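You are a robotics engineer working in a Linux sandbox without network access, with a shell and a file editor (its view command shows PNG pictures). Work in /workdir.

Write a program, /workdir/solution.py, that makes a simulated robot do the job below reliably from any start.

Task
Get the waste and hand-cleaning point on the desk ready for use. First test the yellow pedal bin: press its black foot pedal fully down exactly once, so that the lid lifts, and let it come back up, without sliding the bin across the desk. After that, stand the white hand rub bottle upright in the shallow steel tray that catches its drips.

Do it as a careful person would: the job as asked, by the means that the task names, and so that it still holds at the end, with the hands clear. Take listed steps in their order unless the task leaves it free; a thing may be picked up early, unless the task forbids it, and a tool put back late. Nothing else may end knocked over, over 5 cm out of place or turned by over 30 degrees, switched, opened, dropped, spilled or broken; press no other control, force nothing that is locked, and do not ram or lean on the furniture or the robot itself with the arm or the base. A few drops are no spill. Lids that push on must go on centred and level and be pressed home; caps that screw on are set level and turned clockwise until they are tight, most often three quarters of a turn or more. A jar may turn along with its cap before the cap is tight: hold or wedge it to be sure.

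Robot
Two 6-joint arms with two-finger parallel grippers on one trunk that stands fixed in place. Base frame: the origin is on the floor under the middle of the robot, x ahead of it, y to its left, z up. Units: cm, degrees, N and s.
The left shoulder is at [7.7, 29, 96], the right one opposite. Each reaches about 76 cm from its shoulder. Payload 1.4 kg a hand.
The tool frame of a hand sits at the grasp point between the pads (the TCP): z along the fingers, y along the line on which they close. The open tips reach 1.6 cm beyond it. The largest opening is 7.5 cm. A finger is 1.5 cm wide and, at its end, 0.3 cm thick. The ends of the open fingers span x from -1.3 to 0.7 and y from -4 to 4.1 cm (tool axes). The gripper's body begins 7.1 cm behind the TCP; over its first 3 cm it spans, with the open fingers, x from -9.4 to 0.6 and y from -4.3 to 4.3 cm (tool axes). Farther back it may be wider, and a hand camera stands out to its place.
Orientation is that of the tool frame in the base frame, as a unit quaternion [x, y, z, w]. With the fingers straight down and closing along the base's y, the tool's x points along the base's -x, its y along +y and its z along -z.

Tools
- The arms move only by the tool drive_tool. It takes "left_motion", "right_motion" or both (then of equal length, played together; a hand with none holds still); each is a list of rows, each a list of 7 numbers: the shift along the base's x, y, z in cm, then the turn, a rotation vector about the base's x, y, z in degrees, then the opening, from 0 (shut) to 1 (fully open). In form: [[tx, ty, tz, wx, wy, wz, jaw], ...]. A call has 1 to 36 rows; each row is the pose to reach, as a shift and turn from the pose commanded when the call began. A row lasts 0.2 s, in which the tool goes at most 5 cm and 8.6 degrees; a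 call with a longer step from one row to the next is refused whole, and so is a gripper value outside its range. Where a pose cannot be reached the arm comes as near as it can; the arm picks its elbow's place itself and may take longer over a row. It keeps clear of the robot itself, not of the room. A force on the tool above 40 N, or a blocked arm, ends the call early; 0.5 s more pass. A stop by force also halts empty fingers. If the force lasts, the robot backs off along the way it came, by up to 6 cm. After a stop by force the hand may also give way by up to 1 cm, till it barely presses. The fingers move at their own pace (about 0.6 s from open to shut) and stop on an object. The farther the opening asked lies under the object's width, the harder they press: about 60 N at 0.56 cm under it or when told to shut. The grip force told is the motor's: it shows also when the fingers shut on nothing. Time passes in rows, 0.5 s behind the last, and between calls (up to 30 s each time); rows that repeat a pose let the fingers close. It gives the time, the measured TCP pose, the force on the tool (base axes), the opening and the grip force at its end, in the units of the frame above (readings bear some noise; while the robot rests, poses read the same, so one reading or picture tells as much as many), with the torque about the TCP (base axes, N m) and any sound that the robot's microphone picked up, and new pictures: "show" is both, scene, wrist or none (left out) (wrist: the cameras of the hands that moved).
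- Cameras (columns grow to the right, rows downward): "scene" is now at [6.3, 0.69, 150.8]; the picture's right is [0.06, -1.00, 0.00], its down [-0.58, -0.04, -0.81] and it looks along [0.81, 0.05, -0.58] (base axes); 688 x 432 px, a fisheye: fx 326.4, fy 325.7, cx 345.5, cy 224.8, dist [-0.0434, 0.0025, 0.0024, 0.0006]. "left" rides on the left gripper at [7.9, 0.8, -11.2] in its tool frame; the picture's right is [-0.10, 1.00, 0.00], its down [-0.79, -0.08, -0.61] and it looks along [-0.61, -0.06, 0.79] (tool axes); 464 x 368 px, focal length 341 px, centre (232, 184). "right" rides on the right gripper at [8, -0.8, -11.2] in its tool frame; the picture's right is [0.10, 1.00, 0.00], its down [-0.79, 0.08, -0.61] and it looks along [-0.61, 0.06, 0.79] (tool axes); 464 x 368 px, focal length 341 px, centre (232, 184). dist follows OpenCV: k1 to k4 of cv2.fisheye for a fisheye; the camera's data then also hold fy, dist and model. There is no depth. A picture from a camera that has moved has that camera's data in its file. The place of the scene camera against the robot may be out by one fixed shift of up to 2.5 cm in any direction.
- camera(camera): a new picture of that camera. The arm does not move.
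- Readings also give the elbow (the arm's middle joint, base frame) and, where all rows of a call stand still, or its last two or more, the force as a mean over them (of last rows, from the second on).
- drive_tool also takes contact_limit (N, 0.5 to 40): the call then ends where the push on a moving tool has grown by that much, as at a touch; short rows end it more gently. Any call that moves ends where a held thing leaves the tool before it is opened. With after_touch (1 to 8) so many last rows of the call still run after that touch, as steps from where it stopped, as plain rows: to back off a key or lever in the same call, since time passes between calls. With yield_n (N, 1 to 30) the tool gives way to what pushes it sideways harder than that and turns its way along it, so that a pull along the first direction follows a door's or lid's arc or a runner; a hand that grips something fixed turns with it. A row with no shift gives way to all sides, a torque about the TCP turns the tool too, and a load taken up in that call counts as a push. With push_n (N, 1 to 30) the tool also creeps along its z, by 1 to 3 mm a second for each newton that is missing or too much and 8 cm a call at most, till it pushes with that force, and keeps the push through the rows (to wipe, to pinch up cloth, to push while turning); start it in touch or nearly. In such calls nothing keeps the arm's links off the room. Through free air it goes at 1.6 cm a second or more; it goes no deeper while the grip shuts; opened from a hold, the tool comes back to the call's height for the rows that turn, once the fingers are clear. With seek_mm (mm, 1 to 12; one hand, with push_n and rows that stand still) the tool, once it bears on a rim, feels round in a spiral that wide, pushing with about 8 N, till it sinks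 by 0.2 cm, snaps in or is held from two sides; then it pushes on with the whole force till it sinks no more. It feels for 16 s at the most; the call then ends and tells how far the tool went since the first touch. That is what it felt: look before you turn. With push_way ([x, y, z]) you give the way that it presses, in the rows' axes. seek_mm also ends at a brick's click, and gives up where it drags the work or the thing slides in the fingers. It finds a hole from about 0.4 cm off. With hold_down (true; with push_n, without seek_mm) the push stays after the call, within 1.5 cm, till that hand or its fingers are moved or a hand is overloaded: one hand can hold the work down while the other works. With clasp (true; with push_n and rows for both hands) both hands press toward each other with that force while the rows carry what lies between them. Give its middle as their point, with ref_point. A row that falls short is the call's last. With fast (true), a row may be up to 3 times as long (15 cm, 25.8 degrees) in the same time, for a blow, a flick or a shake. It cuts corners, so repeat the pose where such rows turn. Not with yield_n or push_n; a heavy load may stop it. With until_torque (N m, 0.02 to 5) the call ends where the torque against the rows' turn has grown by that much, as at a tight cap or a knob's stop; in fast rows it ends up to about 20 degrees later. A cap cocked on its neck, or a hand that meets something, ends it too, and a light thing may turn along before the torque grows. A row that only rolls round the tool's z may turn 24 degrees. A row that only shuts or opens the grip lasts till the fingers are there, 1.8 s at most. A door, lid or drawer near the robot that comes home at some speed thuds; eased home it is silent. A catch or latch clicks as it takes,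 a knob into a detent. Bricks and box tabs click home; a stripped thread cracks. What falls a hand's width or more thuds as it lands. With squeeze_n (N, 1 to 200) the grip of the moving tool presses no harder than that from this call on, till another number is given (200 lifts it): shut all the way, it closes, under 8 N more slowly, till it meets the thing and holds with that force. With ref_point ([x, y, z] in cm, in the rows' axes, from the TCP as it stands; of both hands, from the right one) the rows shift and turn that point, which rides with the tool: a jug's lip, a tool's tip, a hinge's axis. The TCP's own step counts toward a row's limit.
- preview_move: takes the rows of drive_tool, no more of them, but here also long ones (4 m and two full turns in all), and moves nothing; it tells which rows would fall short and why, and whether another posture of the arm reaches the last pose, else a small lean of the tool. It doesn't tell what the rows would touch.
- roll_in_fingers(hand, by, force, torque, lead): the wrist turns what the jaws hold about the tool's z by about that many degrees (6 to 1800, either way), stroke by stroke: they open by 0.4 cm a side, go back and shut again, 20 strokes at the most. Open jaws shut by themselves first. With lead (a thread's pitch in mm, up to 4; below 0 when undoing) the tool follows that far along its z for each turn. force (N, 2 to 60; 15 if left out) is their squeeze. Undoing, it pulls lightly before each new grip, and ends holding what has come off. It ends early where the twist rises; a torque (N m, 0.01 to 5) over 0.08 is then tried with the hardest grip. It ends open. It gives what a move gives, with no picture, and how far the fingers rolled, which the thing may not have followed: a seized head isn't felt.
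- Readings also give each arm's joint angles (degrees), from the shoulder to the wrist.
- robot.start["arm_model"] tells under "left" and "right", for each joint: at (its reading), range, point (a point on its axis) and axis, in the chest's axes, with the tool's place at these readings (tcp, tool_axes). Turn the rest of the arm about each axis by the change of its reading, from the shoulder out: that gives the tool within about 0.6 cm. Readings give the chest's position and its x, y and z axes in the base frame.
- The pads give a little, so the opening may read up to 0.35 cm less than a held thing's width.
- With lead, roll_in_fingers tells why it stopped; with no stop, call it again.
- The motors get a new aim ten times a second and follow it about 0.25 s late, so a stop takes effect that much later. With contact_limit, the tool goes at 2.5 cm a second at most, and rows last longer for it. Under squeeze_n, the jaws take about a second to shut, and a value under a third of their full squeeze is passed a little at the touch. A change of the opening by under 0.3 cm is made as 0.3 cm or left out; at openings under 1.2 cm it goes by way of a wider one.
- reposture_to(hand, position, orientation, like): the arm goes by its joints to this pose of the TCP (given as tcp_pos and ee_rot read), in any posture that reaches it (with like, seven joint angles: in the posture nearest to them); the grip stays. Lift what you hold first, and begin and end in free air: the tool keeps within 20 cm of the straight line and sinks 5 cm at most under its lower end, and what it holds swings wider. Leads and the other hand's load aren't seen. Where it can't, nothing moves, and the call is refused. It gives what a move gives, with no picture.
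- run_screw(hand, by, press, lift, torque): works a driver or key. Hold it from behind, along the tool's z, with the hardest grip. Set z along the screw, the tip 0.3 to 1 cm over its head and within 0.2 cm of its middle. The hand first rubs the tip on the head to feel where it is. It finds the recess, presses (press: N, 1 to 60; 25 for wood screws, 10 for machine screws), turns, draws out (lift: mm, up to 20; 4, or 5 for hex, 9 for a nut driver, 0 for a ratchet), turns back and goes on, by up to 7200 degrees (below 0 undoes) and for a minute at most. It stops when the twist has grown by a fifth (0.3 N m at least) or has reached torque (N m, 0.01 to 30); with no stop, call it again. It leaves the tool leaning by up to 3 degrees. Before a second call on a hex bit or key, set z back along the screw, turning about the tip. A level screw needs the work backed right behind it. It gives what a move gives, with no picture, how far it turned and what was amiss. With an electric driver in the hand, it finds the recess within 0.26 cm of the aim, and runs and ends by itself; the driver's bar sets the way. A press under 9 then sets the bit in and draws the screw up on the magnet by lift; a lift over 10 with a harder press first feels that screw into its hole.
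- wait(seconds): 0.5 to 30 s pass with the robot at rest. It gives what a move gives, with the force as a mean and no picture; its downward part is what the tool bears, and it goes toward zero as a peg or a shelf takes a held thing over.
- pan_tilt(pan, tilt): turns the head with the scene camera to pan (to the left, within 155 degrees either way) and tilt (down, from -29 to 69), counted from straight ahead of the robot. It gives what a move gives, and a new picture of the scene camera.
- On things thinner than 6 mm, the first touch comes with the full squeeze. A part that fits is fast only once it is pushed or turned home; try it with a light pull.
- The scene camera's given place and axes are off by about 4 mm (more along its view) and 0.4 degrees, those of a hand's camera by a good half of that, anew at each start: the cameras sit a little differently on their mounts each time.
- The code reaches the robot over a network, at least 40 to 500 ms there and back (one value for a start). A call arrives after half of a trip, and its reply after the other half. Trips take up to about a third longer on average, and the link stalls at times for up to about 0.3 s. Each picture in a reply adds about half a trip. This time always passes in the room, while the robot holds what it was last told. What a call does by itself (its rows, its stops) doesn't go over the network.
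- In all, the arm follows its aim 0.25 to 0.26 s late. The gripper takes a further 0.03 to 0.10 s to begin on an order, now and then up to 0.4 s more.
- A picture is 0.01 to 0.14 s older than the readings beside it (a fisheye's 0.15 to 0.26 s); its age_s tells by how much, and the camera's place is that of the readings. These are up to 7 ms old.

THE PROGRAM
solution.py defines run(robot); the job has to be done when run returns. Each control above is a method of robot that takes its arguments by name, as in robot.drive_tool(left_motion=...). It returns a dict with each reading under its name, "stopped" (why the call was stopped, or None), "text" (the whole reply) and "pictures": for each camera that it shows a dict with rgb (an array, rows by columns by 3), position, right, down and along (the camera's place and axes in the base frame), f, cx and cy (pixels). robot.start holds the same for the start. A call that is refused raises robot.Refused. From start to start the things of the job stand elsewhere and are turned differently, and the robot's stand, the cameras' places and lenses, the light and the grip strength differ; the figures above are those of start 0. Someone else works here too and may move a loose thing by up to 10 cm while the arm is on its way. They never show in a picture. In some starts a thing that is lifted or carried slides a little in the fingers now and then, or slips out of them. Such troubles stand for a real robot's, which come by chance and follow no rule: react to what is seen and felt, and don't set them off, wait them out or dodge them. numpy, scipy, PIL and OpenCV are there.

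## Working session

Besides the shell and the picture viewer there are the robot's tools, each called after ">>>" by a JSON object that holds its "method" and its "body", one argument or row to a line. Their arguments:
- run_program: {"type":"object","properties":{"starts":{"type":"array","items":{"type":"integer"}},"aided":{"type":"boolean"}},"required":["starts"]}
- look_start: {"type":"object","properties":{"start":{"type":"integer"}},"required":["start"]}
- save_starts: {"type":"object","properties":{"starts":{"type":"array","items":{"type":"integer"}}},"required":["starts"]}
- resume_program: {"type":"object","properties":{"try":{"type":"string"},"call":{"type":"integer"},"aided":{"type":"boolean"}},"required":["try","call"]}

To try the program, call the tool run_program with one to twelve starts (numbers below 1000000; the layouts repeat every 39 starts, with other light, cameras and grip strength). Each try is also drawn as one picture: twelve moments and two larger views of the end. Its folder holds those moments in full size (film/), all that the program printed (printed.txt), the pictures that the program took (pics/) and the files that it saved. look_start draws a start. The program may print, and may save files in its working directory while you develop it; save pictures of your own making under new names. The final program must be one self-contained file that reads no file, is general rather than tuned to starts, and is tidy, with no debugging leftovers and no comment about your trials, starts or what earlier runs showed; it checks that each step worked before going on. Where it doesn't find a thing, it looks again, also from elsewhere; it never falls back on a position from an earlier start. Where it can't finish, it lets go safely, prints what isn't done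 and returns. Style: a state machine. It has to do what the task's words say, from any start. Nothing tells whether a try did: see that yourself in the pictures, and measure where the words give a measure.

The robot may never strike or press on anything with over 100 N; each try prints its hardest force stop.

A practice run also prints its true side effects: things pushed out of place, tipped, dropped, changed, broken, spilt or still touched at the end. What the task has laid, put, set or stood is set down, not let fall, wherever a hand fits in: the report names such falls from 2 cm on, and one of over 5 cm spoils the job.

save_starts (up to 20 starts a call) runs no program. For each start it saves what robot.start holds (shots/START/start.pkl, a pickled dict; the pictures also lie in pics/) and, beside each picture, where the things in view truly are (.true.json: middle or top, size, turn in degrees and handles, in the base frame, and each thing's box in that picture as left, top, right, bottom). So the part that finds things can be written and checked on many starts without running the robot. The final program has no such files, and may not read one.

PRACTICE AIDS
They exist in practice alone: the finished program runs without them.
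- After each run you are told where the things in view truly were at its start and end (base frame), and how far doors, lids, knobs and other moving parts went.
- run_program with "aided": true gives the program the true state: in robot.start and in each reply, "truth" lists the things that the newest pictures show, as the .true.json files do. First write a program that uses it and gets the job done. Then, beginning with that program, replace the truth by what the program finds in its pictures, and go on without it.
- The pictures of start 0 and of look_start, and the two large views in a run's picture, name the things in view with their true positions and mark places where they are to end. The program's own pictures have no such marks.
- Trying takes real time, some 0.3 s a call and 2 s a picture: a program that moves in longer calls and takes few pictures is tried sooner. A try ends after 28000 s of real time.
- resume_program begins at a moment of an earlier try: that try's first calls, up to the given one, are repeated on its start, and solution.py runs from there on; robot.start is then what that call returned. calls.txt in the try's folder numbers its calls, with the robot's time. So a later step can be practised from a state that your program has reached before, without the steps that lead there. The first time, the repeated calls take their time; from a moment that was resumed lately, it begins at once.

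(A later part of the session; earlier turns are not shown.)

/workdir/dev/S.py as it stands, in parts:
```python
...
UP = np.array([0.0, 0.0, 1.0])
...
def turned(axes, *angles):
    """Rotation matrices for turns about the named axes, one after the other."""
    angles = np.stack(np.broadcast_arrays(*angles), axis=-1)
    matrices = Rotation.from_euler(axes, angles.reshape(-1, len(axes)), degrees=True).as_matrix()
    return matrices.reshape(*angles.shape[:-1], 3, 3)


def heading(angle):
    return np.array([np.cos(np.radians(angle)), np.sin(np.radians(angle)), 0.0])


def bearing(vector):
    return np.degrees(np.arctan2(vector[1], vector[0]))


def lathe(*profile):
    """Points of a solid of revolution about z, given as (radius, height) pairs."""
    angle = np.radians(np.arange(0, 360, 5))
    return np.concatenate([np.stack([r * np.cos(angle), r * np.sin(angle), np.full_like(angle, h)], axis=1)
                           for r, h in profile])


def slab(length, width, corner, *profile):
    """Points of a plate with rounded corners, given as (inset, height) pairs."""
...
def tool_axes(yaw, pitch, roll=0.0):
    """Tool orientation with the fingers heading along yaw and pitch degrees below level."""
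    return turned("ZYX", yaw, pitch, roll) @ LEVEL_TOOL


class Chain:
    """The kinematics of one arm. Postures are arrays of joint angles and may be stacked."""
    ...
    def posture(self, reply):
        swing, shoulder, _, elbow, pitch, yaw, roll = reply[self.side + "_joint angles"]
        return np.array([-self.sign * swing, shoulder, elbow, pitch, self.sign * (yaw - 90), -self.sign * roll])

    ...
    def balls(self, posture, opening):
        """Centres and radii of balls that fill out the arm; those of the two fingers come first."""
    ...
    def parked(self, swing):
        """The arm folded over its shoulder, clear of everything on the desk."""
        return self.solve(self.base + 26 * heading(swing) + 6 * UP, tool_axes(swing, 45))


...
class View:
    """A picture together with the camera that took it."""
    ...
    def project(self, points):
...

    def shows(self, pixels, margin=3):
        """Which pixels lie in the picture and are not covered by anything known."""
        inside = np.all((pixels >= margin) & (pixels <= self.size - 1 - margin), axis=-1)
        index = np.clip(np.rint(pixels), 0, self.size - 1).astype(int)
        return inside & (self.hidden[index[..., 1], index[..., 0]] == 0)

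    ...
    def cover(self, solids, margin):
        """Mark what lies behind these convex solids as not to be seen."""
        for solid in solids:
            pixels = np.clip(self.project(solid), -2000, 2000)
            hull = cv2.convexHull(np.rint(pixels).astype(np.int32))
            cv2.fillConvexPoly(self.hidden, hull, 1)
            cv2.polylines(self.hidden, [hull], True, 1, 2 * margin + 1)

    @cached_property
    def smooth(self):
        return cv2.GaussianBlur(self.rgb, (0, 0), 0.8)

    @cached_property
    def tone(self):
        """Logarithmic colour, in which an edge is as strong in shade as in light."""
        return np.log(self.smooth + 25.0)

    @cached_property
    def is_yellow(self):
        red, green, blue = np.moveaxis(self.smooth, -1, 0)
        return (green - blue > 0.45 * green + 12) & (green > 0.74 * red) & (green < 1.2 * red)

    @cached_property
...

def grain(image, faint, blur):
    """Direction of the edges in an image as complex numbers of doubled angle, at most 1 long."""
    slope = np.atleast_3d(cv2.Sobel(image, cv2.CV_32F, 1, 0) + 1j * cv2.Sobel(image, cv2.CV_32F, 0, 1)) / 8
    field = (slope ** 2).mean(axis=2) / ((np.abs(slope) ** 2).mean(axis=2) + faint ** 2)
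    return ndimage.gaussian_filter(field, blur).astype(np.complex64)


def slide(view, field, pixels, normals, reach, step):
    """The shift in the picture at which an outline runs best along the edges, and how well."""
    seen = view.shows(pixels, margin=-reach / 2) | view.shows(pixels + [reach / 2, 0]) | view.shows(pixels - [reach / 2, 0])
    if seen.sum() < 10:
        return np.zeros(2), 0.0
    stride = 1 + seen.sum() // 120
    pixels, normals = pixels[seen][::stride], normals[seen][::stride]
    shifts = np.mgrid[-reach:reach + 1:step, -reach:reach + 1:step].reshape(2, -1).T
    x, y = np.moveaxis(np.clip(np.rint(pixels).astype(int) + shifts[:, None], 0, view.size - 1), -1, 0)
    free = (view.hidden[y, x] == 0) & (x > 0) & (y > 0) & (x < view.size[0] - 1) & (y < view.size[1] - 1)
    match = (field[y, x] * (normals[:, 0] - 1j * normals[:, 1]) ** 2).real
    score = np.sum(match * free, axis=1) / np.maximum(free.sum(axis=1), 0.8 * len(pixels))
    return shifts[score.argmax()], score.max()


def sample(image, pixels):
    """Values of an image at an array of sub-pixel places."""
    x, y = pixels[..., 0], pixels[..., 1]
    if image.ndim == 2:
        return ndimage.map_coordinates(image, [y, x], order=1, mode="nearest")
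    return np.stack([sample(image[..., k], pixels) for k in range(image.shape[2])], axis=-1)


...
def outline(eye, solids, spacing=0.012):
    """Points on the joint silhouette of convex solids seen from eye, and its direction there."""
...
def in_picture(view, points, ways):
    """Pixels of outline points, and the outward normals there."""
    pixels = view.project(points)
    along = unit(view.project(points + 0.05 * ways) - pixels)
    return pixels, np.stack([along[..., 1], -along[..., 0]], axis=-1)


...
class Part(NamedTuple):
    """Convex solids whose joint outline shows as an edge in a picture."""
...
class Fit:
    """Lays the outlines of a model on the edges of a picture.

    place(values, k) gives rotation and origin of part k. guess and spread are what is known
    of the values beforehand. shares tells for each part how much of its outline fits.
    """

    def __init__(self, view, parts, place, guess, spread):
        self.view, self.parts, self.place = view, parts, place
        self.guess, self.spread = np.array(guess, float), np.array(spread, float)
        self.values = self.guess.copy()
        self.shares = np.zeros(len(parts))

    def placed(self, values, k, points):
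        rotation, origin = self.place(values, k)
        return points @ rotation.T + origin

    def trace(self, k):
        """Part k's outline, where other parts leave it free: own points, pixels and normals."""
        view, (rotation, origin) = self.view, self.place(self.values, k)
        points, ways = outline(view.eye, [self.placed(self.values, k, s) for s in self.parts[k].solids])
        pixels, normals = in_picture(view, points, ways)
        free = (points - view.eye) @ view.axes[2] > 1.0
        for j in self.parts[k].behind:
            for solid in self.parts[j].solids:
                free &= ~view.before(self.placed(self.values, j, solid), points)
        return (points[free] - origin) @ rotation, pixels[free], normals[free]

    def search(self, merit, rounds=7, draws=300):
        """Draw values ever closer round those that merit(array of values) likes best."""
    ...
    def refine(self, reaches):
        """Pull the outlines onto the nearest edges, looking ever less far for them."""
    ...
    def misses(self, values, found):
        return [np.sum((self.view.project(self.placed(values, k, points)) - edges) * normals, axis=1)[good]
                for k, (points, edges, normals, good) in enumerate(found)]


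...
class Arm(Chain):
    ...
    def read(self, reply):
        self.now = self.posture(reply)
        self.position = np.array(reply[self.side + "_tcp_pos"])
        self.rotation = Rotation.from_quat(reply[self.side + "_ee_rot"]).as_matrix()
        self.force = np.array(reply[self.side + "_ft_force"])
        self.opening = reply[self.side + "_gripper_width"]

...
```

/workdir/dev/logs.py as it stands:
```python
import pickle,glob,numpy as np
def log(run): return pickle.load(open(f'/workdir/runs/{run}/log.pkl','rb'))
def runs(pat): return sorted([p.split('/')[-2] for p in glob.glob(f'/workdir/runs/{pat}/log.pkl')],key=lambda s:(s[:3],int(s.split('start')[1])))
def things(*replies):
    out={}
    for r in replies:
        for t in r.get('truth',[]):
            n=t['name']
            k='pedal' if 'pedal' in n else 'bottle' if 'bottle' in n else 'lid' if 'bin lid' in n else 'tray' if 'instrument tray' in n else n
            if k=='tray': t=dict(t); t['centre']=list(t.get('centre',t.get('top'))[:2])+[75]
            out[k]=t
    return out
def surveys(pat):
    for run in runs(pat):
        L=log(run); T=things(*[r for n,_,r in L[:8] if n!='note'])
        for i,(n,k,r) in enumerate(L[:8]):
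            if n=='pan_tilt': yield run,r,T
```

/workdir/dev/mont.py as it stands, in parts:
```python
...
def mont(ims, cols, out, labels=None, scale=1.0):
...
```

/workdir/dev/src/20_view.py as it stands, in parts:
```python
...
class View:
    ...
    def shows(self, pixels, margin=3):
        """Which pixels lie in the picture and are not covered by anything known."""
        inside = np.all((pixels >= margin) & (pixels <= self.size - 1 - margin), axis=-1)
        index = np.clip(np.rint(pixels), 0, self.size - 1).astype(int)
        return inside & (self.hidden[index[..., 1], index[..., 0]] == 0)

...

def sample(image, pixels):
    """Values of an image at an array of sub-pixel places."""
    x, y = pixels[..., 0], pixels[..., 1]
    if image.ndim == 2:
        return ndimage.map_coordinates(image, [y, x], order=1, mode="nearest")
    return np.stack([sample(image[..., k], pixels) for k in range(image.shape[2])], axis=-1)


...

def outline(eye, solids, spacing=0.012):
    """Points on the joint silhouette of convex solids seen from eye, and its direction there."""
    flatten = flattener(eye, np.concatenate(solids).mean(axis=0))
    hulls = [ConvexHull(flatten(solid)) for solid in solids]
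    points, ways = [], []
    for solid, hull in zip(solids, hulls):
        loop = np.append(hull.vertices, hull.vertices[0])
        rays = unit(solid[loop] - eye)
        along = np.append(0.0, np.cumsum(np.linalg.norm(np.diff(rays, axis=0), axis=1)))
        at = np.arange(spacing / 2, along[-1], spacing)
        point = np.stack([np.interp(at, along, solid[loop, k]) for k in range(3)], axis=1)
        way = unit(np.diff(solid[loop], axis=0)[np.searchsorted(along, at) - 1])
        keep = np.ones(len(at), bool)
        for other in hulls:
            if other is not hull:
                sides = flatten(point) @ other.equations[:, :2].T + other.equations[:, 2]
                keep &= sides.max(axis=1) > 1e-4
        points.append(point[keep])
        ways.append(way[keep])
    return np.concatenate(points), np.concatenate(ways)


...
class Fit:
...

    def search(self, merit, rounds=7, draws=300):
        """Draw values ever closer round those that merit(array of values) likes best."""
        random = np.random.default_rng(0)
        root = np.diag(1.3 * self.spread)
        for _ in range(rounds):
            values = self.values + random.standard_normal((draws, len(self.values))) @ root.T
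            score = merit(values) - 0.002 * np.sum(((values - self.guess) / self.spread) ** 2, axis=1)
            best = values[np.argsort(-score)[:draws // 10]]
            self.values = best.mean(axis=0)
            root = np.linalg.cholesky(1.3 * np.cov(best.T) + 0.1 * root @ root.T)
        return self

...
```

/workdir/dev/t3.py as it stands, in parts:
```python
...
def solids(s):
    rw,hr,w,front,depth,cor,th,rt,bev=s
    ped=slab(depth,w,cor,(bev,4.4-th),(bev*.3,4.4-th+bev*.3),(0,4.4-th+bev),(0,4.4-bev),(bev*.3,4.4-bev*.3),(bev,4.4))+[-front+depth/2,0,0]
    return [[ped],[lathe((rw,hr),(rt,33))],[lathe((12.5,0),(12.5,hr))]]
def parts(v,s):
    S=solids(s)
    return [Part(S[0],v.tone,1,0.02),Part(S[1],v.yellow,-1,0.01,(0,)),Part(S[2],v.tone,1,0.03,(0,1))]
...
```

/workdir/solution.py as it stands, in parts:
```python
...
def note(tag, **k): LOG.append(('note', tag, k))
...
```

View /workdir/view/z.png

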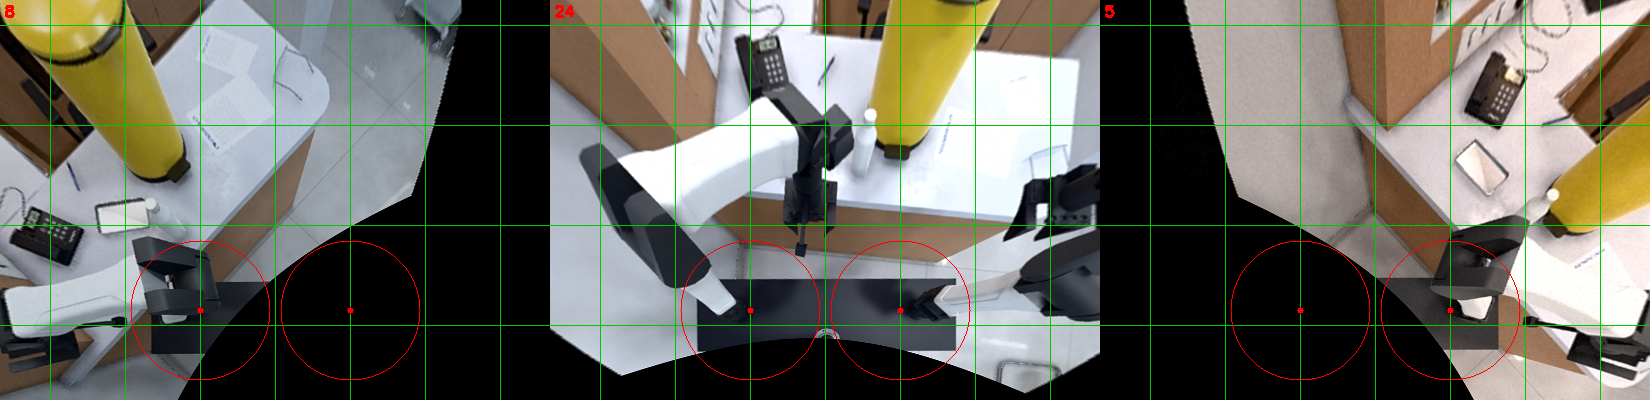

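```bash
cd /workdir/dev && python3 - <<'E'
from logs import *; from mont import mont; import lib,cv2
L=dict(log('009_start17'))
a=L['down']['pictures']['scene']['rgb'][0:290,280:500,::-1]
ims=[cv2.resize(a,None,fx=1.27,fy=1.27)]+[L[k]['pictures']['right']['rgb'][::-1,::-1,::-1] for k in('touch','F14','F29')]
cv2.imwrite('../view/z.png',np.concatenate([i[:368] for i in ims],1))
for k in L:
    if k[0] in 'Ft': print(k,things(L[k])['pedal']['now'],L[k]['right_tcp_pos'],L[k]['right_ft_force'],L[k]['right_joint angles'])
E
```

```text
touch -0.0 [54.6, -13.56, 81.32] [-0.7, -0.4, 1.9] [18.7, 38.7, 0.0, 98.3, 4.1, 90.1, 0.0]
F5 0.0 [54.43, -13.61, 81.22] [-4.0, -1.4, 4.4] [18.7, 38.8, 0.0, 98.1, 4.6, 90.1, 0.0]
F8 0.0 [54.42, -13.64, 81.15] [3.1, 0.9, 6.8] [18.7, 38.8, 0.0, 98.2, 4.6, 90.0, 0.0]
F11 0.0 [54.3, -13.66, 81.0] [2.0, -0.1, 10.3] [18.7, 38.9, 0.0, 98.4, 4.6, 90.0, 0.0]
F14 0.1 [54.17, -13.65, 80.86] [0.4, -0.3, 12.0] [18.7, 39.1, 0.0, 98.2, 5.0, 90.0, 0.0]
F17 0.9 [54.1, -13.64, 80.4] [-0.2, -0.1, 15.0] [18.7, 39.5, 0.0, 98.5, 4.4, 89.9, 0.0]
F20 2.9 [53.9, -13.81, 79.29] [3.6, 0.7, 14.5] [18.7, 40.7, 0.0, 99.2, 3.0, 89.9, 0.0]
F23 6.5 [53.45, -13.98, 77.51] [3.5, 1.3, 16.9] [18.6, 42.8, 0.0, 99.7, 1.8, 89.9, 0.0]
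F26 6.5 [53.21, -13.97, 76.85] [1.1, -0.4, 25.7] [18.7, 43.5, 0.0, 100.1, 1.0, 89.9, 0.0]
F29 6.5 [53.12, -13.88, 76.71] [-3.5, -1.5, 33.3] [18.8, 43.6, 0.0, 100.2, 1.0, 89.8, 0.0]
F32 6.5 [53.13, -14.0, 76.63] [-0.2, 0.7, 35.7] [18.6, 43.8, 0.0, 100.0, 1.2, 89.6, 0.0]
```

View /workdir/view/z.png

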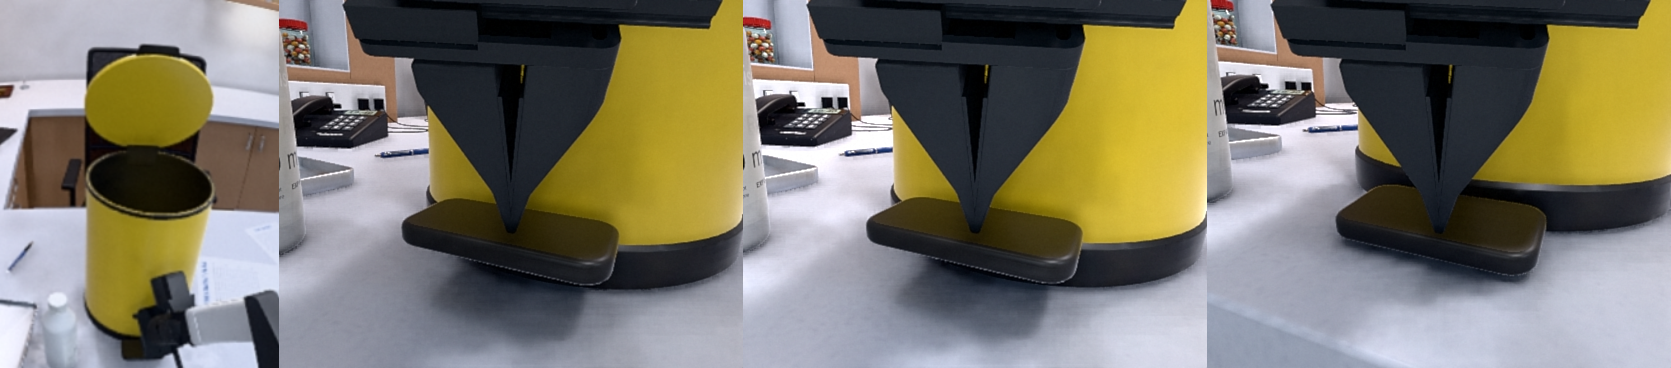

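```bash
cd /workdir/dev && python3 - <<'E'
import re
p='src/00_head.py'; s=open(p).read()
s=s.replace('''def lathe(*profile):''','''def twisted(vectors):
    """Rotation matrices for rotation vectors."""
    return Rotation.from_rotvec(np.radians(vectors)).as_matrix()


class Pose(NamedTuple):
    rotation: np.ndarray
    origin: np.ndarray

    def of(self, points):
        """Where points given in this frame lie in the base frame."""
        return points @ self.rotation.T + self.origin


def lathe(*profile):''')
open(p,'w').write(s)
p='src/10_kin.py'; s=open(p).read()
s=s.replace("self.base + 26 * heading(swing) + 6 * UP, tool_axes(swing, 45))","self.base + 26 * heading(swing) + 5 * UP, tool_axes(swing, 78))")
open(p,'w').write(s)
p='src/20_view.py'; s=open(p).read()
s=s.replace('''    def placed(self, values, k, points):
        rotation, origin = self.place(values, k)
        return points @ rotation.T + origin

''','''    @property
    def pose(self):
        return self.place(self.values)

''')
s=s.replace("view, (rotation, origin) = self.view, self.place(self.values, k)","view, pose = self.view, self.pose")
s=s.replace("[self.placed(self.values, k, s) for s in self.parts[k].solids]","[pose.of(solid) for solid in self.parts[k].solids]")
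s=s.replace("self.placed(self.values, j, solid)","pose.of(solid)").replace("(points[free] - origin) @ rotation","(points[free] - pose.origin) @ pose.rotation")
s=s.replace('''        return [np.sum((self.view.project(self.placed(values, k, points)) - edges) * normals, axis=1)[good]
                for k, (points, edges, normals, good) in enumerate(found)]''','''        pose = self.place(values)
        return [np.sum((self.view.project(pose.of(points)) - edges) * normals, axis=1)[good]
                for points, edges, normals, good in found]''')
s=s.replace("place(values, k) gives rotation and origin of part k. guess","place(values) gives the model's pose. guess")
open(p,'w').write(s)
E
cat > src/30_things.py <<'E'
# ---------------------------------------------------------------- the things on the desk

DESK = 75.0

# Each thing's frame lies in the middle of its foot. The bin's pedal points along -x.
BIN_RADIUS, BIN_HEIGHT = 12.3, 38.0
BIN_FOOT = lathe((12.5, 0.0), (12.5, 2.5))
BIN_WALL = lathe((BIN_RADIUS, 2.5), (BIN_RADIUS, 34.0))
BIN_LID = lathe((12.75, 35.5), (12.75, 36.3), (11.0, BIN_HEIGHT))
LID_HINGE = np.array([12.5, 0.0, 34.9])
PEDAL = slab(4.95, 9.4, 1.1, (0.45, 3.25), (0.0, 3.7), (0.0, 3.95), (0.45, 4.4)) - [15.28, 0.0, 0.0]
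PEDAL_SPOT = np.array([-15.0, 0.0, 4.4])

BOTTLE_RADIUS, BOTTLE_HEIGHT, CAP_RADIUS = 3.4, 19.0, 1.77
BOTTLE = [lathe((2.5, 0.0), (3.13, 0.27), (BOTTLE_RADIUS, 0.9), (BOTTLE_RADIUS, 13.06), (3.32, 13.52),
                (3.08, 14.03), (1.48, 16.54)),
          lathe((1.48, 16.45), (1.48, 16.97)),
          lathe((CAP_RADIUS, 16.97), (CAP_RADIUS, 18.87), (1.64, BOTTLE_HEIGHT))]

TRAY_HEIGHT, TRAY_FLOOR = 1.8, 0.3
TRAY = slab(20.0, 12.0, 1.2, (0.3, 0.0), (0.0, TRAY_HEIGHT))


def bin_merit(view, place, pixels):
    """Rates poses of the bin by whether these pixels are yellow on its wall and dark on pedal and foot."""
    pixels = pixels[view.shows(pixels)]
    rays = view.rays(pixels)
    yellow, dark = np.clip(4 * (sample(view.yellow, pixels) - 0.45), -1, 1), 2 * sample(view.dark, pixels) - 1
    pedal_box = np.array([PEDAL.min(axis=0), PEDAL.max(axis=0)])[:, None]

    def rate(values):
        rotation, origin = place(values)
        eye, ways = (view.eye - origin) @ rotation, rays @ rotation
        square, dot = ways[:, 0] ** 2 + ways[:, 1] ** 2, ways[:, :2] @ eye[:2]
        root = dot ** 2 - square * (eye[:2] @ eye[:2] - BIN_RADIUS ** 2)
        height = np.where((root > 0) & (dot < 0), eye[2] - ways[:, 2] * (dot + np.sqrt(np.abs(root))) / square, -1)
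        crossings = (pedal_box - eye) / ways
        black = (crossings.min(axis=0).max(axis=1) < crossings.max(axis=0).min(axis=1)) | (np.abs(height - 1.3) < 1.3)
        return (dark[black].sum() + yellow[~black & (height > 0) & (height < 34)].sum()) / 500
    return lambda draws: np.array([rate(values) for values in draws])


def bin_parts(view, faint):
    return [Part([PEDAL], view.tone, 1, 0.025),
            Part([BIN_WALL, BIN_LID], view.yellow, -1, faint, behind=(0,)),
            Part([BIN_FOOT], view.tone, 1, 0.04, behind=(0, 1))]


def yellow_patch(view):
    """Pixels of the largest yellow patch, or None."""
    mask = cv2.morphologyEx(view.is_yellow.astype(np.uint8), cv2.MORPH_CLOSE, np.ones((9, 9), np.uint8))
    count, labels, stats, _ = cv2.connectedComponentsWithStats(mask)
    areas = stats[1:, cv2.CC_STAT_AREA]
    if count < 2 or areas.max() < 1000:
        return None
    return np.argwhere(labels == 1 + areas.argmax())[:, ::-1]


def find_bin(view):
    """The bin's pose as the head camera shows it, or None."""
    patch = yellow_patch(view)
    if patch is None:
        return None
    middle = view.on_level(patch.mean(axis=0), DESK + BIN_HEIGHT / 2 + 3)

    def place(values):
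        return Pose(turned("Z", values[3]), values[:3])
    fit = Fit(view, bin_parts(view, 0.04), place, [*middle[:2], DESK, bearing(middle - view.eye)], [4, 4, 2, 35])
    (left, top), (right, bottom) = patch.min(axis=0) - 15, patch.max(axis=0) + 30
    pixels = np.concatenate([grid(left, right, top, bottom, 4), grid(left, right, bottom - 70, bottom, 2)])
    fit.search(bin_merit(view, place, pixels), rounds=9).refine((5, 3, 2))
    note('bin', shares=fit.shares, fit=fit)
    return fit.pose if fit.shares[0] > 0.4 and fit.shares[1] > 0.5 else None


def lid_angle(view, bin_pose):
    """How far the lid stands open, or None where it is not to be seen."""
    def place(values):
        return Pose(bin_pose.rotation @ turned("Y", values[0]), bin_pose.of(LID_HINGE))
    fit = Fit(view, [Part([BIN_LID - LID_HINGE], view.yellow, -1, 0.04)], place, [0], [90])
    angles, scores = np.arange(-4.0, 96.0), []
    for angle in angles:
        fit.values = [angle]
        _, pixels, normals = fit.trace(0)
        step = sample(view.yellow, pixels - 1.5 * normals) - sample(view.yellow, pixels + 1.5 * normals)
        scores.append(np.mean(step * view.shows(pixels)))
    note('lid', score=max(scores))
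    return angles[np.argmax(scores)] if max(scores) > 0.1 else None


def desk_spots(around, radius):
    """Places on the desk, 10 cm apart, that cover a circle."""
    steps = grid(-7, 8, -7, 8, 1) * 10.0
    return [np.array([*(around[:2] + step), DESK]) for step in steps if np.linalg.norm(step) < radius + 3]


def scan(view, solids, poses, faint, most):
    """The poses, each shifted level by up to 6 cm, at which the outline of the solids shows best."""
    field, hits = grain(view.tone, faint, 1.2), []
    for pose in poses:
        middle = pose.of(solids[0].mean(axis=0))
        pixel, distance = view.project(middle), np.linalg.norm(middle - view.eye)
        if np.all((pixel > 0) & (pixel < view.size)):
            pixels, normals = in_picture(view, *outline(view.eye, [pose.of(solid) for solid in solids], 0.008))
            shift, score = slide(view, field, pixels, normals, 2 * int(3 * view.focal[0] / distance), 2)
            hits.append((score, Pose(pose.rotation, pose.origin + view.on_level(pixel + shift, middle[2]) - middle)))
    return [pose for _, pose in sorted(hits, key=lambda hit: -hit[0])[:most]]


def on_desk(view, solids, pose, faint):
    """Fit a thing that rests on the desk. Gives its pose and how well its outline and pale colour show."""
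    def place(values):
        return Pose(turned("Z", values[2]) @ pose.rotation, pose.origin + [values[0], values[1], 0])
    fit = Fit(view, [Part(solids, view.tone, 0, faint)], place, np.zeros(3), [1.5, 1.5, 6]).refine((3, 2, 2))
    _, pixels, normals = fit.trace(0)
    seen = view.shows(pixels)
    inside = sample(view.smooth, np.linspace(pixels - 3 * normals, pixels.mean(axis=0), 4)[:, seen])
    pale = (inside.min(axis=-1) > 0.72 * inside.max(axis=-1)) & (inside.min(axis=-1) > 0.45 * view.desk_grey)
    along = alignment(sample(grain(view.tone, faint, 0.7), pixels[seen]), normals[seen])
    return fit.pose, along.sum() / max(seen.sum(), 0.7 * len(seen)) * pale.sum() / max(pale.size, 1)


def find_bottle(view, around, radius):
    """The pose of the standing bottle, or None."""
    poses = scan(view, BOTTLE, [Pose(np.eye(3), spot) for spot in desk_spots(around, radius)], 0.012, 8)
    return [on_desk(view, BOTTLE, pose, 0.012) for pose in poses]


def find_tray(view, around, radius):
    poses = [Pose(rotation, spot) for spot in desk_spots(around, radius) for rotation in turned("Z", np.arange(0, 180, 10))]
    return [on_desk(view, [TRAY], pose, 0.04) for pose in scan(view, [TRAY], poses, 0.04, 16)]


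E
python3 - <<'E'
p='/workdir/dev/src/20_view.py'; s=open(p).read()
s=s.replace('''    def shows(self''','''    def on_level(self, pixel, height):
        """The point at this height that a pixel shows."""
        ray = self.rays(pixel)
        return self.eye + ray * (height - self.eye[2]) / min(ray[2], -0.05)

    def shows(self''')
s=s.replace('''def grain(image''','''def grid(left, right, top, bottom, step):
    return np.mgrid[left:right:step, top:bottom:step].reshape(2, -1).T


def grain(image''')
s=s.replace('''def slide(view''','''def alignment(grains, normals):
    """1 where an outline with these normals runs along the edges, -1 where it crosses them."""
    return (grains * (normals[:, 0] - 1j * normals[:, 1]) ** 2).real


def slide(view''')
s=s.replace("    match = (field[y, x] * (normals[:, 0] - 1j * normals[:, 1]) ** 2).real\n    score = np.sum(match * free,","    score = np.sum(alignment(field[y, x], normals) * free,")
s=s.replace("np.mgrid[-reach:reach + 1:step, -reach:reach + 1:step].reshape(2, -1).T","grid(-reach, reach + 1, -reach, reach + 1, step)")
s=s.replace('''    @cached_property
    def is_yellow''','''    @cached_property
    def desk_grey(self):
        """About the brightness of the desk's top."""
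        return np.percentile(self.smooth.min(axis=2), 80)

    @cached_property
    def is_yellow''')
open(p,'w').write(s)
E
cat > build.py <<'E'
import glob,sys,re
src=''.join(open(f).read() for f in sorted(glob.glob('/workdir/dev/src/*.py')))
open('/workdir/dev/S.py','w').write(src+"\nNOTES={}\ndef note(tag,**k): NOTES[tag]=k\n")
if len(sys.argv)>1:
    if 'final' in sys.argv: src=re.sub(r'(?m)^ *note\(.*\n','',src).rstrip()+'\n'
    open('/workdir/solution.py','w').write(src+''.join('\n\n'+open('/workdir/dev/'+f).read() for f in sys.argv[1:] if f!='final'))
E
python3 build.py; cat > t8.py <<'E'
from vis import *; from logs import *; import time,sys
for run,r,T in list(surveys(sys.argv[1]))[::2]:
    st=log(run)[0][2]; t0=time.time()
    def mk(shift):
        v=View(r['pictures']['scene'],shift)
        for side in('left','right'):
            c=Chain(st,side); C,Rr=c.balls(c.posture(r),7.5)
            for p,q,rad in zip(v.project(C),C,Rr): cv2.circle(v.hidden,tuple(map(int,p)),int((rad+1.5)*v.focal[0]/np.linalg.norm(q-v.eye)),1,-1)
        return v
    B=find_bin(mk((0,0,0))); P=T['pedal']; a=bearing(np.array(P['pivot'])-P['centre']); c=np.array(P['centre'])+15*heading(a); c[2]=75
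    v=mk(c-B.origin); t1=time.time()
    out=[]
    for f,k in((find_bottle,'bottle'),(find_tray,'tray')):
        H=f(v,np.array(P['centre']),55); e=[p.origin[:2]-T[k]['centre'][:2] for p,s in H]
        good=[(round(s,2),x) for (p,s),x in zip(H,e) if np.linalg.norm(x)<1.5]; bad=[round(s,2) for (p,s),x in zip(H,e) if np.linalg.norm(x)>=1.5]
        out+=[k,*max(good,key=lambda g:g[0],default=(0,0)),max(bad,default=0)]
    print(run[9:],c-B.origin,round(bearing(B.rotation[:,0])-a,1),NOTES['bin']['shares'],lid_angle(v,Pose(B.rotation,c)),round(NOTES['lid']['score'],2),*out,round(t1-t0,1),round(time.time()-t1,1))
E
python3 t8.py '010*'
```

```text
39 [-3.28 -0.48 -0.53] -0.3 [0.9  0.95 0.6 ] 0.0 0.57 bottle 0.68 [-0.61  0.27] 0.08 tray 0.52 [0.29 0.73] 0.51 0.9 2.4
40 [-1.35 -0.17 -0.15] -0.4 [0.95 0.99 1.  ] 1.0 0.62 bottle 0.53 [0.23 0.54] 0.03 tray 0.53 [-0.21 -0.  ] 0.41 1.0 2.6
41 [-2.59 -0.14  0.63] -0.2 [0.9  0.93 0.53] 1.0 0.71 bottle 0.67 [-0.25  0.15] 0.0 tray 0.71 [-0.45  0.57] 0.5 1.0 2.4
42 [-1.79  0.13  1.04] -0.2 [0.96 0.98 1.  ] 1.0 0.65 bottle 0.51 [0.15 0.47] 0.04 tray 0.47 [-0.34 -0.21] 0.43 1.1 2.5
43 [-1.4   0.53  0.91] -0.6 [0.91 0.97 1.  ] 1.0 0.61 bottle 0.58 [0.16 0.51] 0.02 tray 0.55 [-0.2   0.62] 0.44 1.1 2.6
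44 [-0.81  0.31  0.53] 0.2 [0.9  0.91 0.4 ] 1.0 0.57 bottle 0.59 [ 0.03 -0.16] 0.09 tray 0.65 [0.05 0.78] 0.57 0.9 2.3
45 [-2.04  0.86 -0.17] 0.5 [0.92 0.96 1.  ] 1.0 0.63 bottle 0.62 [-0.5  0. ] 0.38 tray 0.54 [-0.98  0.48] 0.41 1.1 2.6
46 [-1.81 -0.21  0.62] 0.3 [0.95 0.94 1.  ] 1.0 0.68 bottle 0 0 0.49 tray 0.62 [-0.75  0.7 ] 0.52 1.1 2.6
47 [ 0.18 -1.09  1.34] 0.4 [0.9  0.97 0.93] 1.0 0.61 bottle 0 0 0.12 tray 0.61 [-0.91 -0.06] 0.51 1.0 2.5
48 [-1.79 -0.17  0.05] -0.6 [0.96 0.98 1.  ] 1.0 0.59 bottle 0.62 [-0.18  0.49] 0.1 tray 0.53 [0.07 0.02] 0.45 1.1 2.6
49 [-2.34  0.15  0.4 ] -0.2 [0.96 0.88 0.47] 1.0 0.67 bottle 0.7 [0.18 0.03] 0.01 tray 0.62 [0.33 1.1 ] 0.43 1.1 2.6
50 [-2.21 -0.55  0.19] -0.1 [0.9  0.87 0.47] 1.0 0.62 bottle 0.74 [-0.76 -0.04] 0.04 tray 0.67 [-0.28  0.74] 0.49 1.0 2.6
```

```bash
cd /workdir/dev && cat > t9.py <<'E'
from vis import *; from logs import *; import time,sys
def mk(st,r,shift):
    v=View(r['pictures']['scene'],shift)
    for side in('left','right'):
        c=Chain(st,side); C,Rr=c.balls(c.posture(r),7.5)
        for p,q,rad in zip(v.project(C),C,Rr): cv2.circle(v.hidden,tuple(map(int,p)),int((rad+1.5)*v.focal[0]/np.linalg.norm(q-v.eye)),1,-1)
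    return v
def crop(v,c,items,z=4,w=70,h=80):
    c=np.rint(v.project(c)).astype(int)-[w//2,h//2]
    im=cv2.resize(v.rgb[c[1]:c[1]+h,c[0]:c[0]+w,::-1].astype(np.uint8),None,fx=z,fy=z,interpolation=cv2.INTER_CUBIC)
    for solids,p,col in items:
        for u in v.project(outline(v.eye,[p.of(s) for s in solids],.012)[0]): cv2.circle(im,tuple(np.rint((u-c+.5)*z-.5).astype(int).tolist()),1,col,-1)
    return im
if __name__=='__main__':
  A=[];Bm=[]
  for run,r,T in list(surveys('010*'))[::2]:
    if int(run[9:]) not in(40,45,46,47,49,50): continue
    st=log(run)[0][2]
    B=find_bin(mk(st,r,(0,0,0))); P=T['pedal']; a=bearing(np.array(P['pivot'])-P['centre']); c=np.array(P['centre'])+15*heading(a); c[2]=75
    v=mk(st,r,c-B.origin)
    for f,k,S,L in((find_bottle,'bottle',BOTTLE,A),(find_tray,'tray',[TRAY],Bm)):
        H=sorted(f(v,np.array(P['centre']),55),key=lambda h:-h[1]); t=np.array(T[k]['centre'])
        print(run,k,[(round(float(s),2),(p.origin-t)[:2].round().tolist()) for p,s in H[:5]])
        L.append(crop(v,t,[(S,H[0][0],(0,0,255)),(S,Pose(turned('Z',T[k]['yaw']),np.r_[t[:2],75]),(0,200,0))]))
  mont(A+Bm,6,'../view/z.png')
E
python3 t9.py
```

```text
010_start40 bottle [(0.53, [0.0, 1.0]), (0.53, [0.0, 1.0]), (0.03, [44.0, -9.0]), (0.0, [51.0, -9.0]), (0.0, [50.0, -8.0])]
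010_start40 tray [(0.53, [-0.0, -0.0]), (0.51, [0.0, 0.0]), (0.41, [45.0, -16.0]), (0.41, [41.0, -19.0]), (0.33, [-3.0, 0.0])]
010_start45 bottle [(0.62, [-0.0, 0.0]), (0.62, [-1.0, 0.0]), (0.62, [-1.0, 0.0]), (0.38, [-4.0, -0.0]), (0.15, [35.0, 25.0])]
010_start45 tray [(0.54, [-1.0, 0.0]), (0.54, [-1.0, 0.0]), (0.5, [-1.0, 1.0]), (0.45, [-1.0, -0.0]), (0.41, [-2.0, 0.0])]
010_start46 bottle [(0.49, [-4.0, -0.0]), (0.48, [-4.0, -0.0]), (0.3, [56.0, 20.0]), (0.08, [25.0, 40.0]), (0.01, [57.0, 17.0])]
010_start46 tray [(0.62, [-1.0, 1.0]), (0.61, [-0.0, 1.0]), (0.54, [-1.0, 1.0]), (0.52, [-2.0, 0.0]), (0.5, [-1.0, 0.0])]
010_start47 bottle [(0.12, [-1.0, 42.0]), (0.1, [27.0, 52.0]), (0.02, [39.0, 35.0]), (0.01, [-11.0, 40.0]), (0.0, [42.0, 38.0])]
010_start47 tray [(0.61, [-1.0, -0.0]), (0.55, [0.0, 0.0]), (0.51, [-2.0, 0.0]), (0.44, [0.0, -1.0]), (0.34, [-7.0, 2.0])]
010_start49 bottle [(0.7, [0.0, 0.0]), (0.7, [0.0, 0.0]), (0.01, [-43.0, -35.0]), (0.0, [25.0, -15.0]), (0.0, [24.0, -14.0])]
010_start49 tray [(0.62, [0.0, 1.0]), (0.59, [-0.0, 1.0]), (0.47, [-1.0, 0.0]), (0.46, [-0.0, 1.0]), (0.43, [34.0, -20.0])]
010_start50 bottle [(0.74, [-1.0, -0.0]), (0.71, [0.0, -0.0]), (0.04, [46.0, 19.0]), (0.03, [46.0, 19.0]), (0.0, [44.0, 3.0])]
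010_start50 tray [(0.67, [-0.0, 1.0]), (0.65, [-1.0, 1.0]), (0.63, [-0.0, 1.0]), (0.6, [-1.0, -1.0]), (0.57, [-1.0, -0.0])]
```

View /workdir/view/z.png

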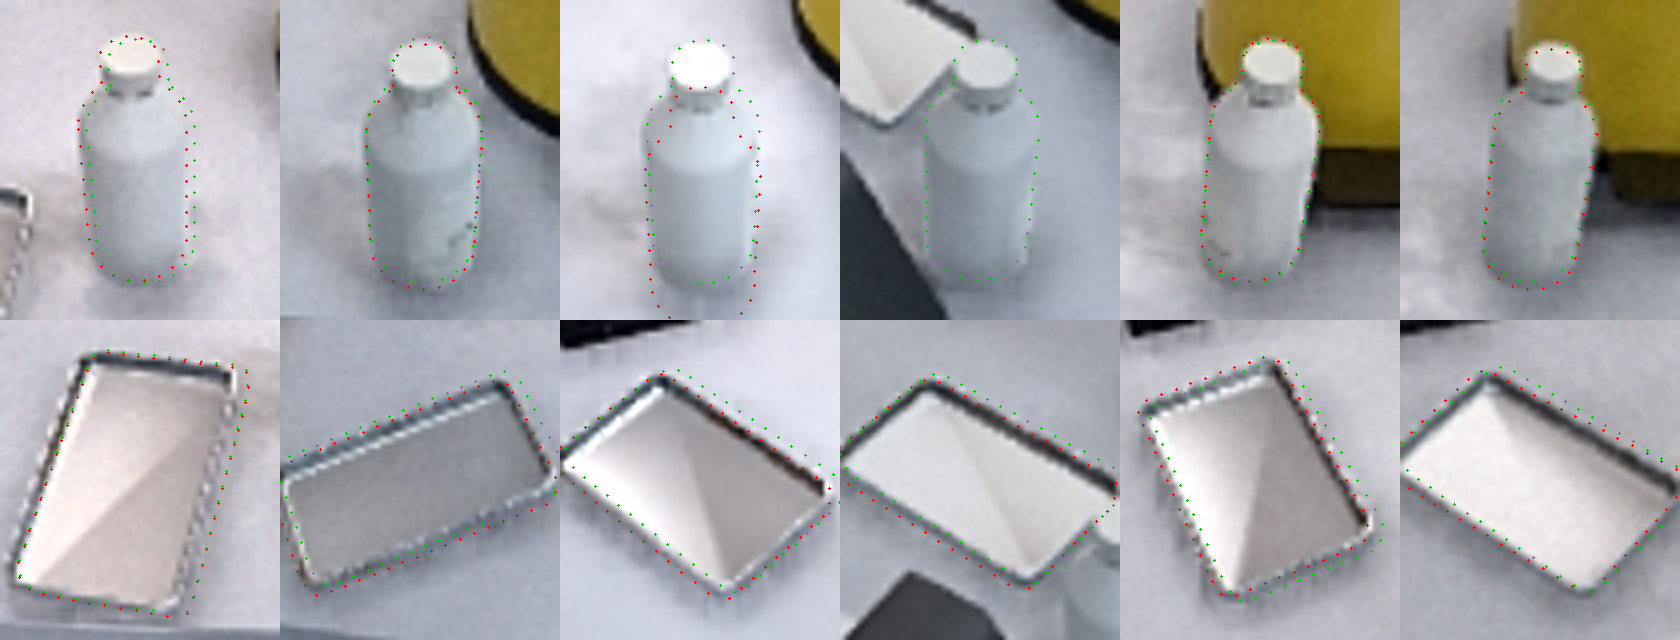

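```bash
cd /workdir/dev && python3 - <<'E'
p='/workdir/dev/src/20_view.py'; s=open(p).read()
a=s.index('def slide(view'); b=s.index('def sample(')
s=s[:a]+s[b:]
a=s.index('    @cached_property\n    def desk_grey'); b=s.index('    @cached_property\n    def is_yellow')
s=s[:a]+'''    @cached_property
    def is_pale(self):
        low, high = self.smooth.min(axis=2), self.smooth.max(axis=2)
        return (low > 0.68 * high) & (low > 0.4 * np.percentile(low, 80))

'''+s[b:]
s=s.replace('''    def search(self, merit''','''    def slide(self, field, reach, step, depth):
        """The shift in the picture at which the outlines run best along the grain, and how well.

        Only those stretches count that are pale at a depth of so many pixels inside.
        """
        view = self.view
        _, pixels, normals = map(np.concatenate, zip(*map(self.trace, range(len(self.parts)))))
        seen = np.any([view.shows(pixels + shift) for shift in reach / 2 * grid(-1, 2, -1, 2, 1)], axis=0)
        least = 0.8 * max(seen.sum(), min(len(seen), 60) * 0.8)
        stride = 1 + seen.sum() // 120
        pixels, normals = pixels[seen][::stride], normals[seen][::stride]
        shifts = grid(-reach, reach + 1, -reach, reach + 1, step)
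        moved = pixels + shifts[:, None]
        free = view.shows(moved)
        match = alignment(nearest(field, moved), normals) * nearest(view.is_pale, moved - depth * normals)
        score = np.sum(match * free, axis=1) / np.maximum(free.sum(axis=1), least / stride + 1)
        return shifts[score.argmax()], score.max()

    def search(self, merit''')
s=s.replace('''def sample(''','''def nearest(image, pixels):
    """Values of an image at the pixels nearest to an array of places."""
    index = np.clip(np.rint(pixels), 0, np.array(image.shape[1::-1]) - 1).astype(int)
    return image[index[..., 1], index[..., 0]]


def sample(''')
s=s.replace('''        index = np.clip(np.rint(pixels), 0, self.size - 1).astype(int)
        return inside & (self.hidden[index[..., 1], index[..., 0]] == 0)''','''        return inside & (nearest(self.hidden, pixels) == 0)''')
s=s.replace("spacing=0.012","spacing=0.009")
open(p,'w').write(s)
p='/workdir/dev/src/30_things.py'; s=open(p).read()
s=s[:s.index('def scan(')]+'''def lay(view, parts, pose):
    """The fit of a thing that may lie a little shifted and turned on its level."""
    def place(values):
        return Pose(turned("Z", values[2]) @ pose.rotation, pose.origin + [values[0], values[1], 0])
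    return Fit(view, parts, place, np.zeros(3), [1.0, 1.0, 6.0])


def scan(view, parts, poses, faint, depth):
    """The best place for a pale thing within some 6 cm of one of these poses, and how well it shows."""
    coarse, fine, hits, fits = grain(view.tone, faint, 1.2), grain(view.tone, faint, 0.7), [], []
    for pose in poses:
        middle = pose.of(parts[0].solids[0].mean(axis=0))
        pixel, scale = view.project(middle), view.focal[0] / np.linalg.norm(middle - view.eye)
        if np.all((pixel > 0) & (pixel < view.size)):
            shift, score = lay(view, parts, pose).slide(coarse, 2 * int(3 * scale), 2, depth)
            hits.append((score, pose._replace(origin=pose.origin + view.on_level(pixel + shift, middle[2]) - middle)))
    for _, pose in sorted(hits, key=lambda hit: -hit[0])[:12]:
        fit = lay(view, parts, pose).refine((3, 2, 2))
        fits.append((fit.slide(fine, 0, 1, depth)[1] * np.sqrt(fit.shares.mean()), fit.pose))
    note('scan', fits=fits)
    return max(fits, key=lambda fit: fit[0], default=(0.0, None))


def find_bottle(view, around, radius):
    """The pose of the standing bottle, or None."""
    parts = [Part(BOTTLE, view.tone, 0, 0.01), Part([CAP_TOP], view.tone, -1, 0.015)]
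    score, pose = scan(view, parts, [Pose(np.eye(3), spot) for spot in desk_spots(around, radius)], 0.012, 3)
    return pose if score > 0.3 else None


def find_tray(view, around, radius):
    """The pose of the tray, or None."""
    poses = [Pose(*both) for both in product(turned("Z", np.arange(0, 180, 10)), desk_spots(around, radius))]
    score, pose = scan(view, [Part([TRAY_RIM], view.tone, 1, 0.03)], poses, 0.04, 7)
    return pose if score > 0.3 else None


'''
s=s.replace("TRAY = slab(20.0, 12.0, 1.2, (0.3, 0.0), (0.0, TRAY_HEIGHT))","TRAY_RIM = slab(19.4, 11.4, 1.0, (0.0, TRAY_HEIGHT))")
s=s.replace("\nTRAY_HEIGHT,","CAP_TOP = lathe((1.72, BOTTLE_HEIGHT))\n\nTRAY_HEIGHT,")
open(p,'w').write(s)
E
python3 build.py; cat > t8.py <<'E'
from t9 import *
A=[];Bm=[]
for run,r,T in list(surveys(sys.argv[1])):
    st=log(run)[0][2]; t0=time.time()
    B=find_bin(mk(st,r,(0,0,0))); P=T['pedal']; a=bearing(np.array(P['pivot'])-P['centre']); c=np.array(P['centre'])+15*heading(a); c[2]=75
    v=mk(st,r,c-B.origin); t1=time.time()
    out=[]
    for f,k,S,L in((find_bottle,'bottle',BOTTLE,A),(find_tray,'tray',[TRAY_RIM],Bm)):
        f(v,np.array(P['centre']),55); H=sorted(NOTES['scan']['fits'],key=lambda h:-h[0]); t=np.array(T[k]['centre']); e=[p.origin[:2]-t[:2] for s,p in H]
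        bad=[round(s,2) for (s,p),x in zip(H,e) if np.linalg.norm(x)>=10]
        out+=[k,round(H[0][0],2),e[0],max(bad,default=0)]
        L.append(crop(v,t,[(S,H[0][1],(0,0,255)),(S,Pose(turned('Z',T[k]['yaw']),np.r_[t[:2],75]),(0,200,0))]))
    print(run[9:],c-B.origin,*out,round(time.time()-t1,1))
mont(Bm[::2],6,'../view/z.png')
E
python3 t8.py '010*'
```

```text
39 [-3.29 -0.47 -0.52] bottle 0.66 [-0.52  0.29] 0.18 tray 0.4 [-0.3  0.4] 0.1 3.0
39 [-3.18 -0.76 -0.19] bottle 0.64 [-0.41  0.23] 0.15 tray 0.39 [-0.32  0.75] 0.15 2.8
40 [-1.38 -0.16 -0.14] bottle 0.51 [0.26 0.53] 0.22 tray 0.37 [0.03 1.08] 0.18 3.1
40 [-1.44 -0.11 -0.06] bottle 0.47 [0.26 0.5 ] 0.16 tray 0.42 [-0.11  1.04] 0.25 3.1
41 [-2.57 -0.15  0.63] bottle 0.68 [-0.07  0.15] 0.16 tray 0.35 [-0.7   0.35] 0.15 2.9
41 [-2.52 -0.07  0.8 ] bottle 0.6 [0.08 0.15] 0.16 tray 0.39 [-0.74  0.29] 0.19 2.9
42 [-1.78  0.12  1.03] bottle 0.53 [0.15 0.46] 0.23 tray 0.41 [-0.07  0.86] 0.09 3.0
42 [-1.71  0.13  1.04] bottle 0.55 [0.11 0.43] 0.17 tray 0.37 [0.06 0.5 ] 0.05 3.2
43 [-1.44  0.55  0.94] bottle 0.57 [0.1  0.52] 0.17 tray 0.44 [0.28 0.56] 0.0 3.2
43 [-1.42  0.68  0.95] bottle 0.58 [0.07 0.47] 0.25 tray 0.48 [-1.62 -0.06] 0.0 3.3
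44 [-0.82  0.32  0.54] bottle 0.67 [ 0.05 -0.17] 0.16 tray 0.48 [0.44 0.79] 0.08 2.6
44 [-1.1   0.35  0.63] bottle 0.68 [ 0.01 -0.14] 0.16 tray 0.48 [0.4  0.89] 0.08 2.6
45 [-2.04  0.86 -0.17] bottle 0.67 [-0.38  0.08] 0.17 tray 0.42 [-0.55  0.4 ] 0.11 3.1
45 [-2.4   0.55 -0.29] bottle 0.65 [-0.46 -0.02] 0.17 tray 0.42 [-0.73  0.44] 0.0 3.4
46 [-1.81 -0.22  0.62] bottle 0.48 [-0.32  0.14] 0.16 tray 0.51 [-0.4   0.83] 0.13 3.2
46 [-1.75 -0.31  0.75] bottle 0.51 [-0.28  0.09] 0.2 tray 0.46 [-0.43  0.9 ] 0.06 3.2
47 [ 0.17 -1.1   1.34] bottle 0.39 [-0.11 -0.21] 0.2 tray 0.5 [-0.63  0.17] 0.1 2.8
47 [ 0.26 -0.81  1.76] bottle 0.51 [-0.03 -0.1 ] 0.16 tray 0.52 [-0.68  0.1 ] 0.15 2.7
48 [-1.8  -0.17  0.05] bottle 0.61 [-0.14  0.5 ] 0.22 tray 0.39 [-0.3   0.94] 0.0 3.0
48 [-1.97 -0.19  0.11] bottle 0.53 [-0.16  0.47] 0.2 tray 0.38 [-0.43  0.92] 0.06 3.1
49 [-2.34  0.16  0.4 ] bottle 0.69 [0.   0.07] 0.21 tray 0.46 [0.33 0.87] 0.1 3.0
49 [-2.23  0.13  0.65] bottle 0.7 [ 0.11 -0.01] 0.18 tray 0.47 [0.29 0.9 ] 0.06 3.2
50 [-2.18 -0.57  0.18] bottle 0.69 [-0.16 -0.16] 0.14 tray 0.46 [-0.39  0.76] 0.08 3.0
50 [-2.08 -0.48  0.38] bottle 0.66 [ 0.09 -0.15] 0.15 tray 0.49 [-0.33  0.84] 0.11 3.0
```

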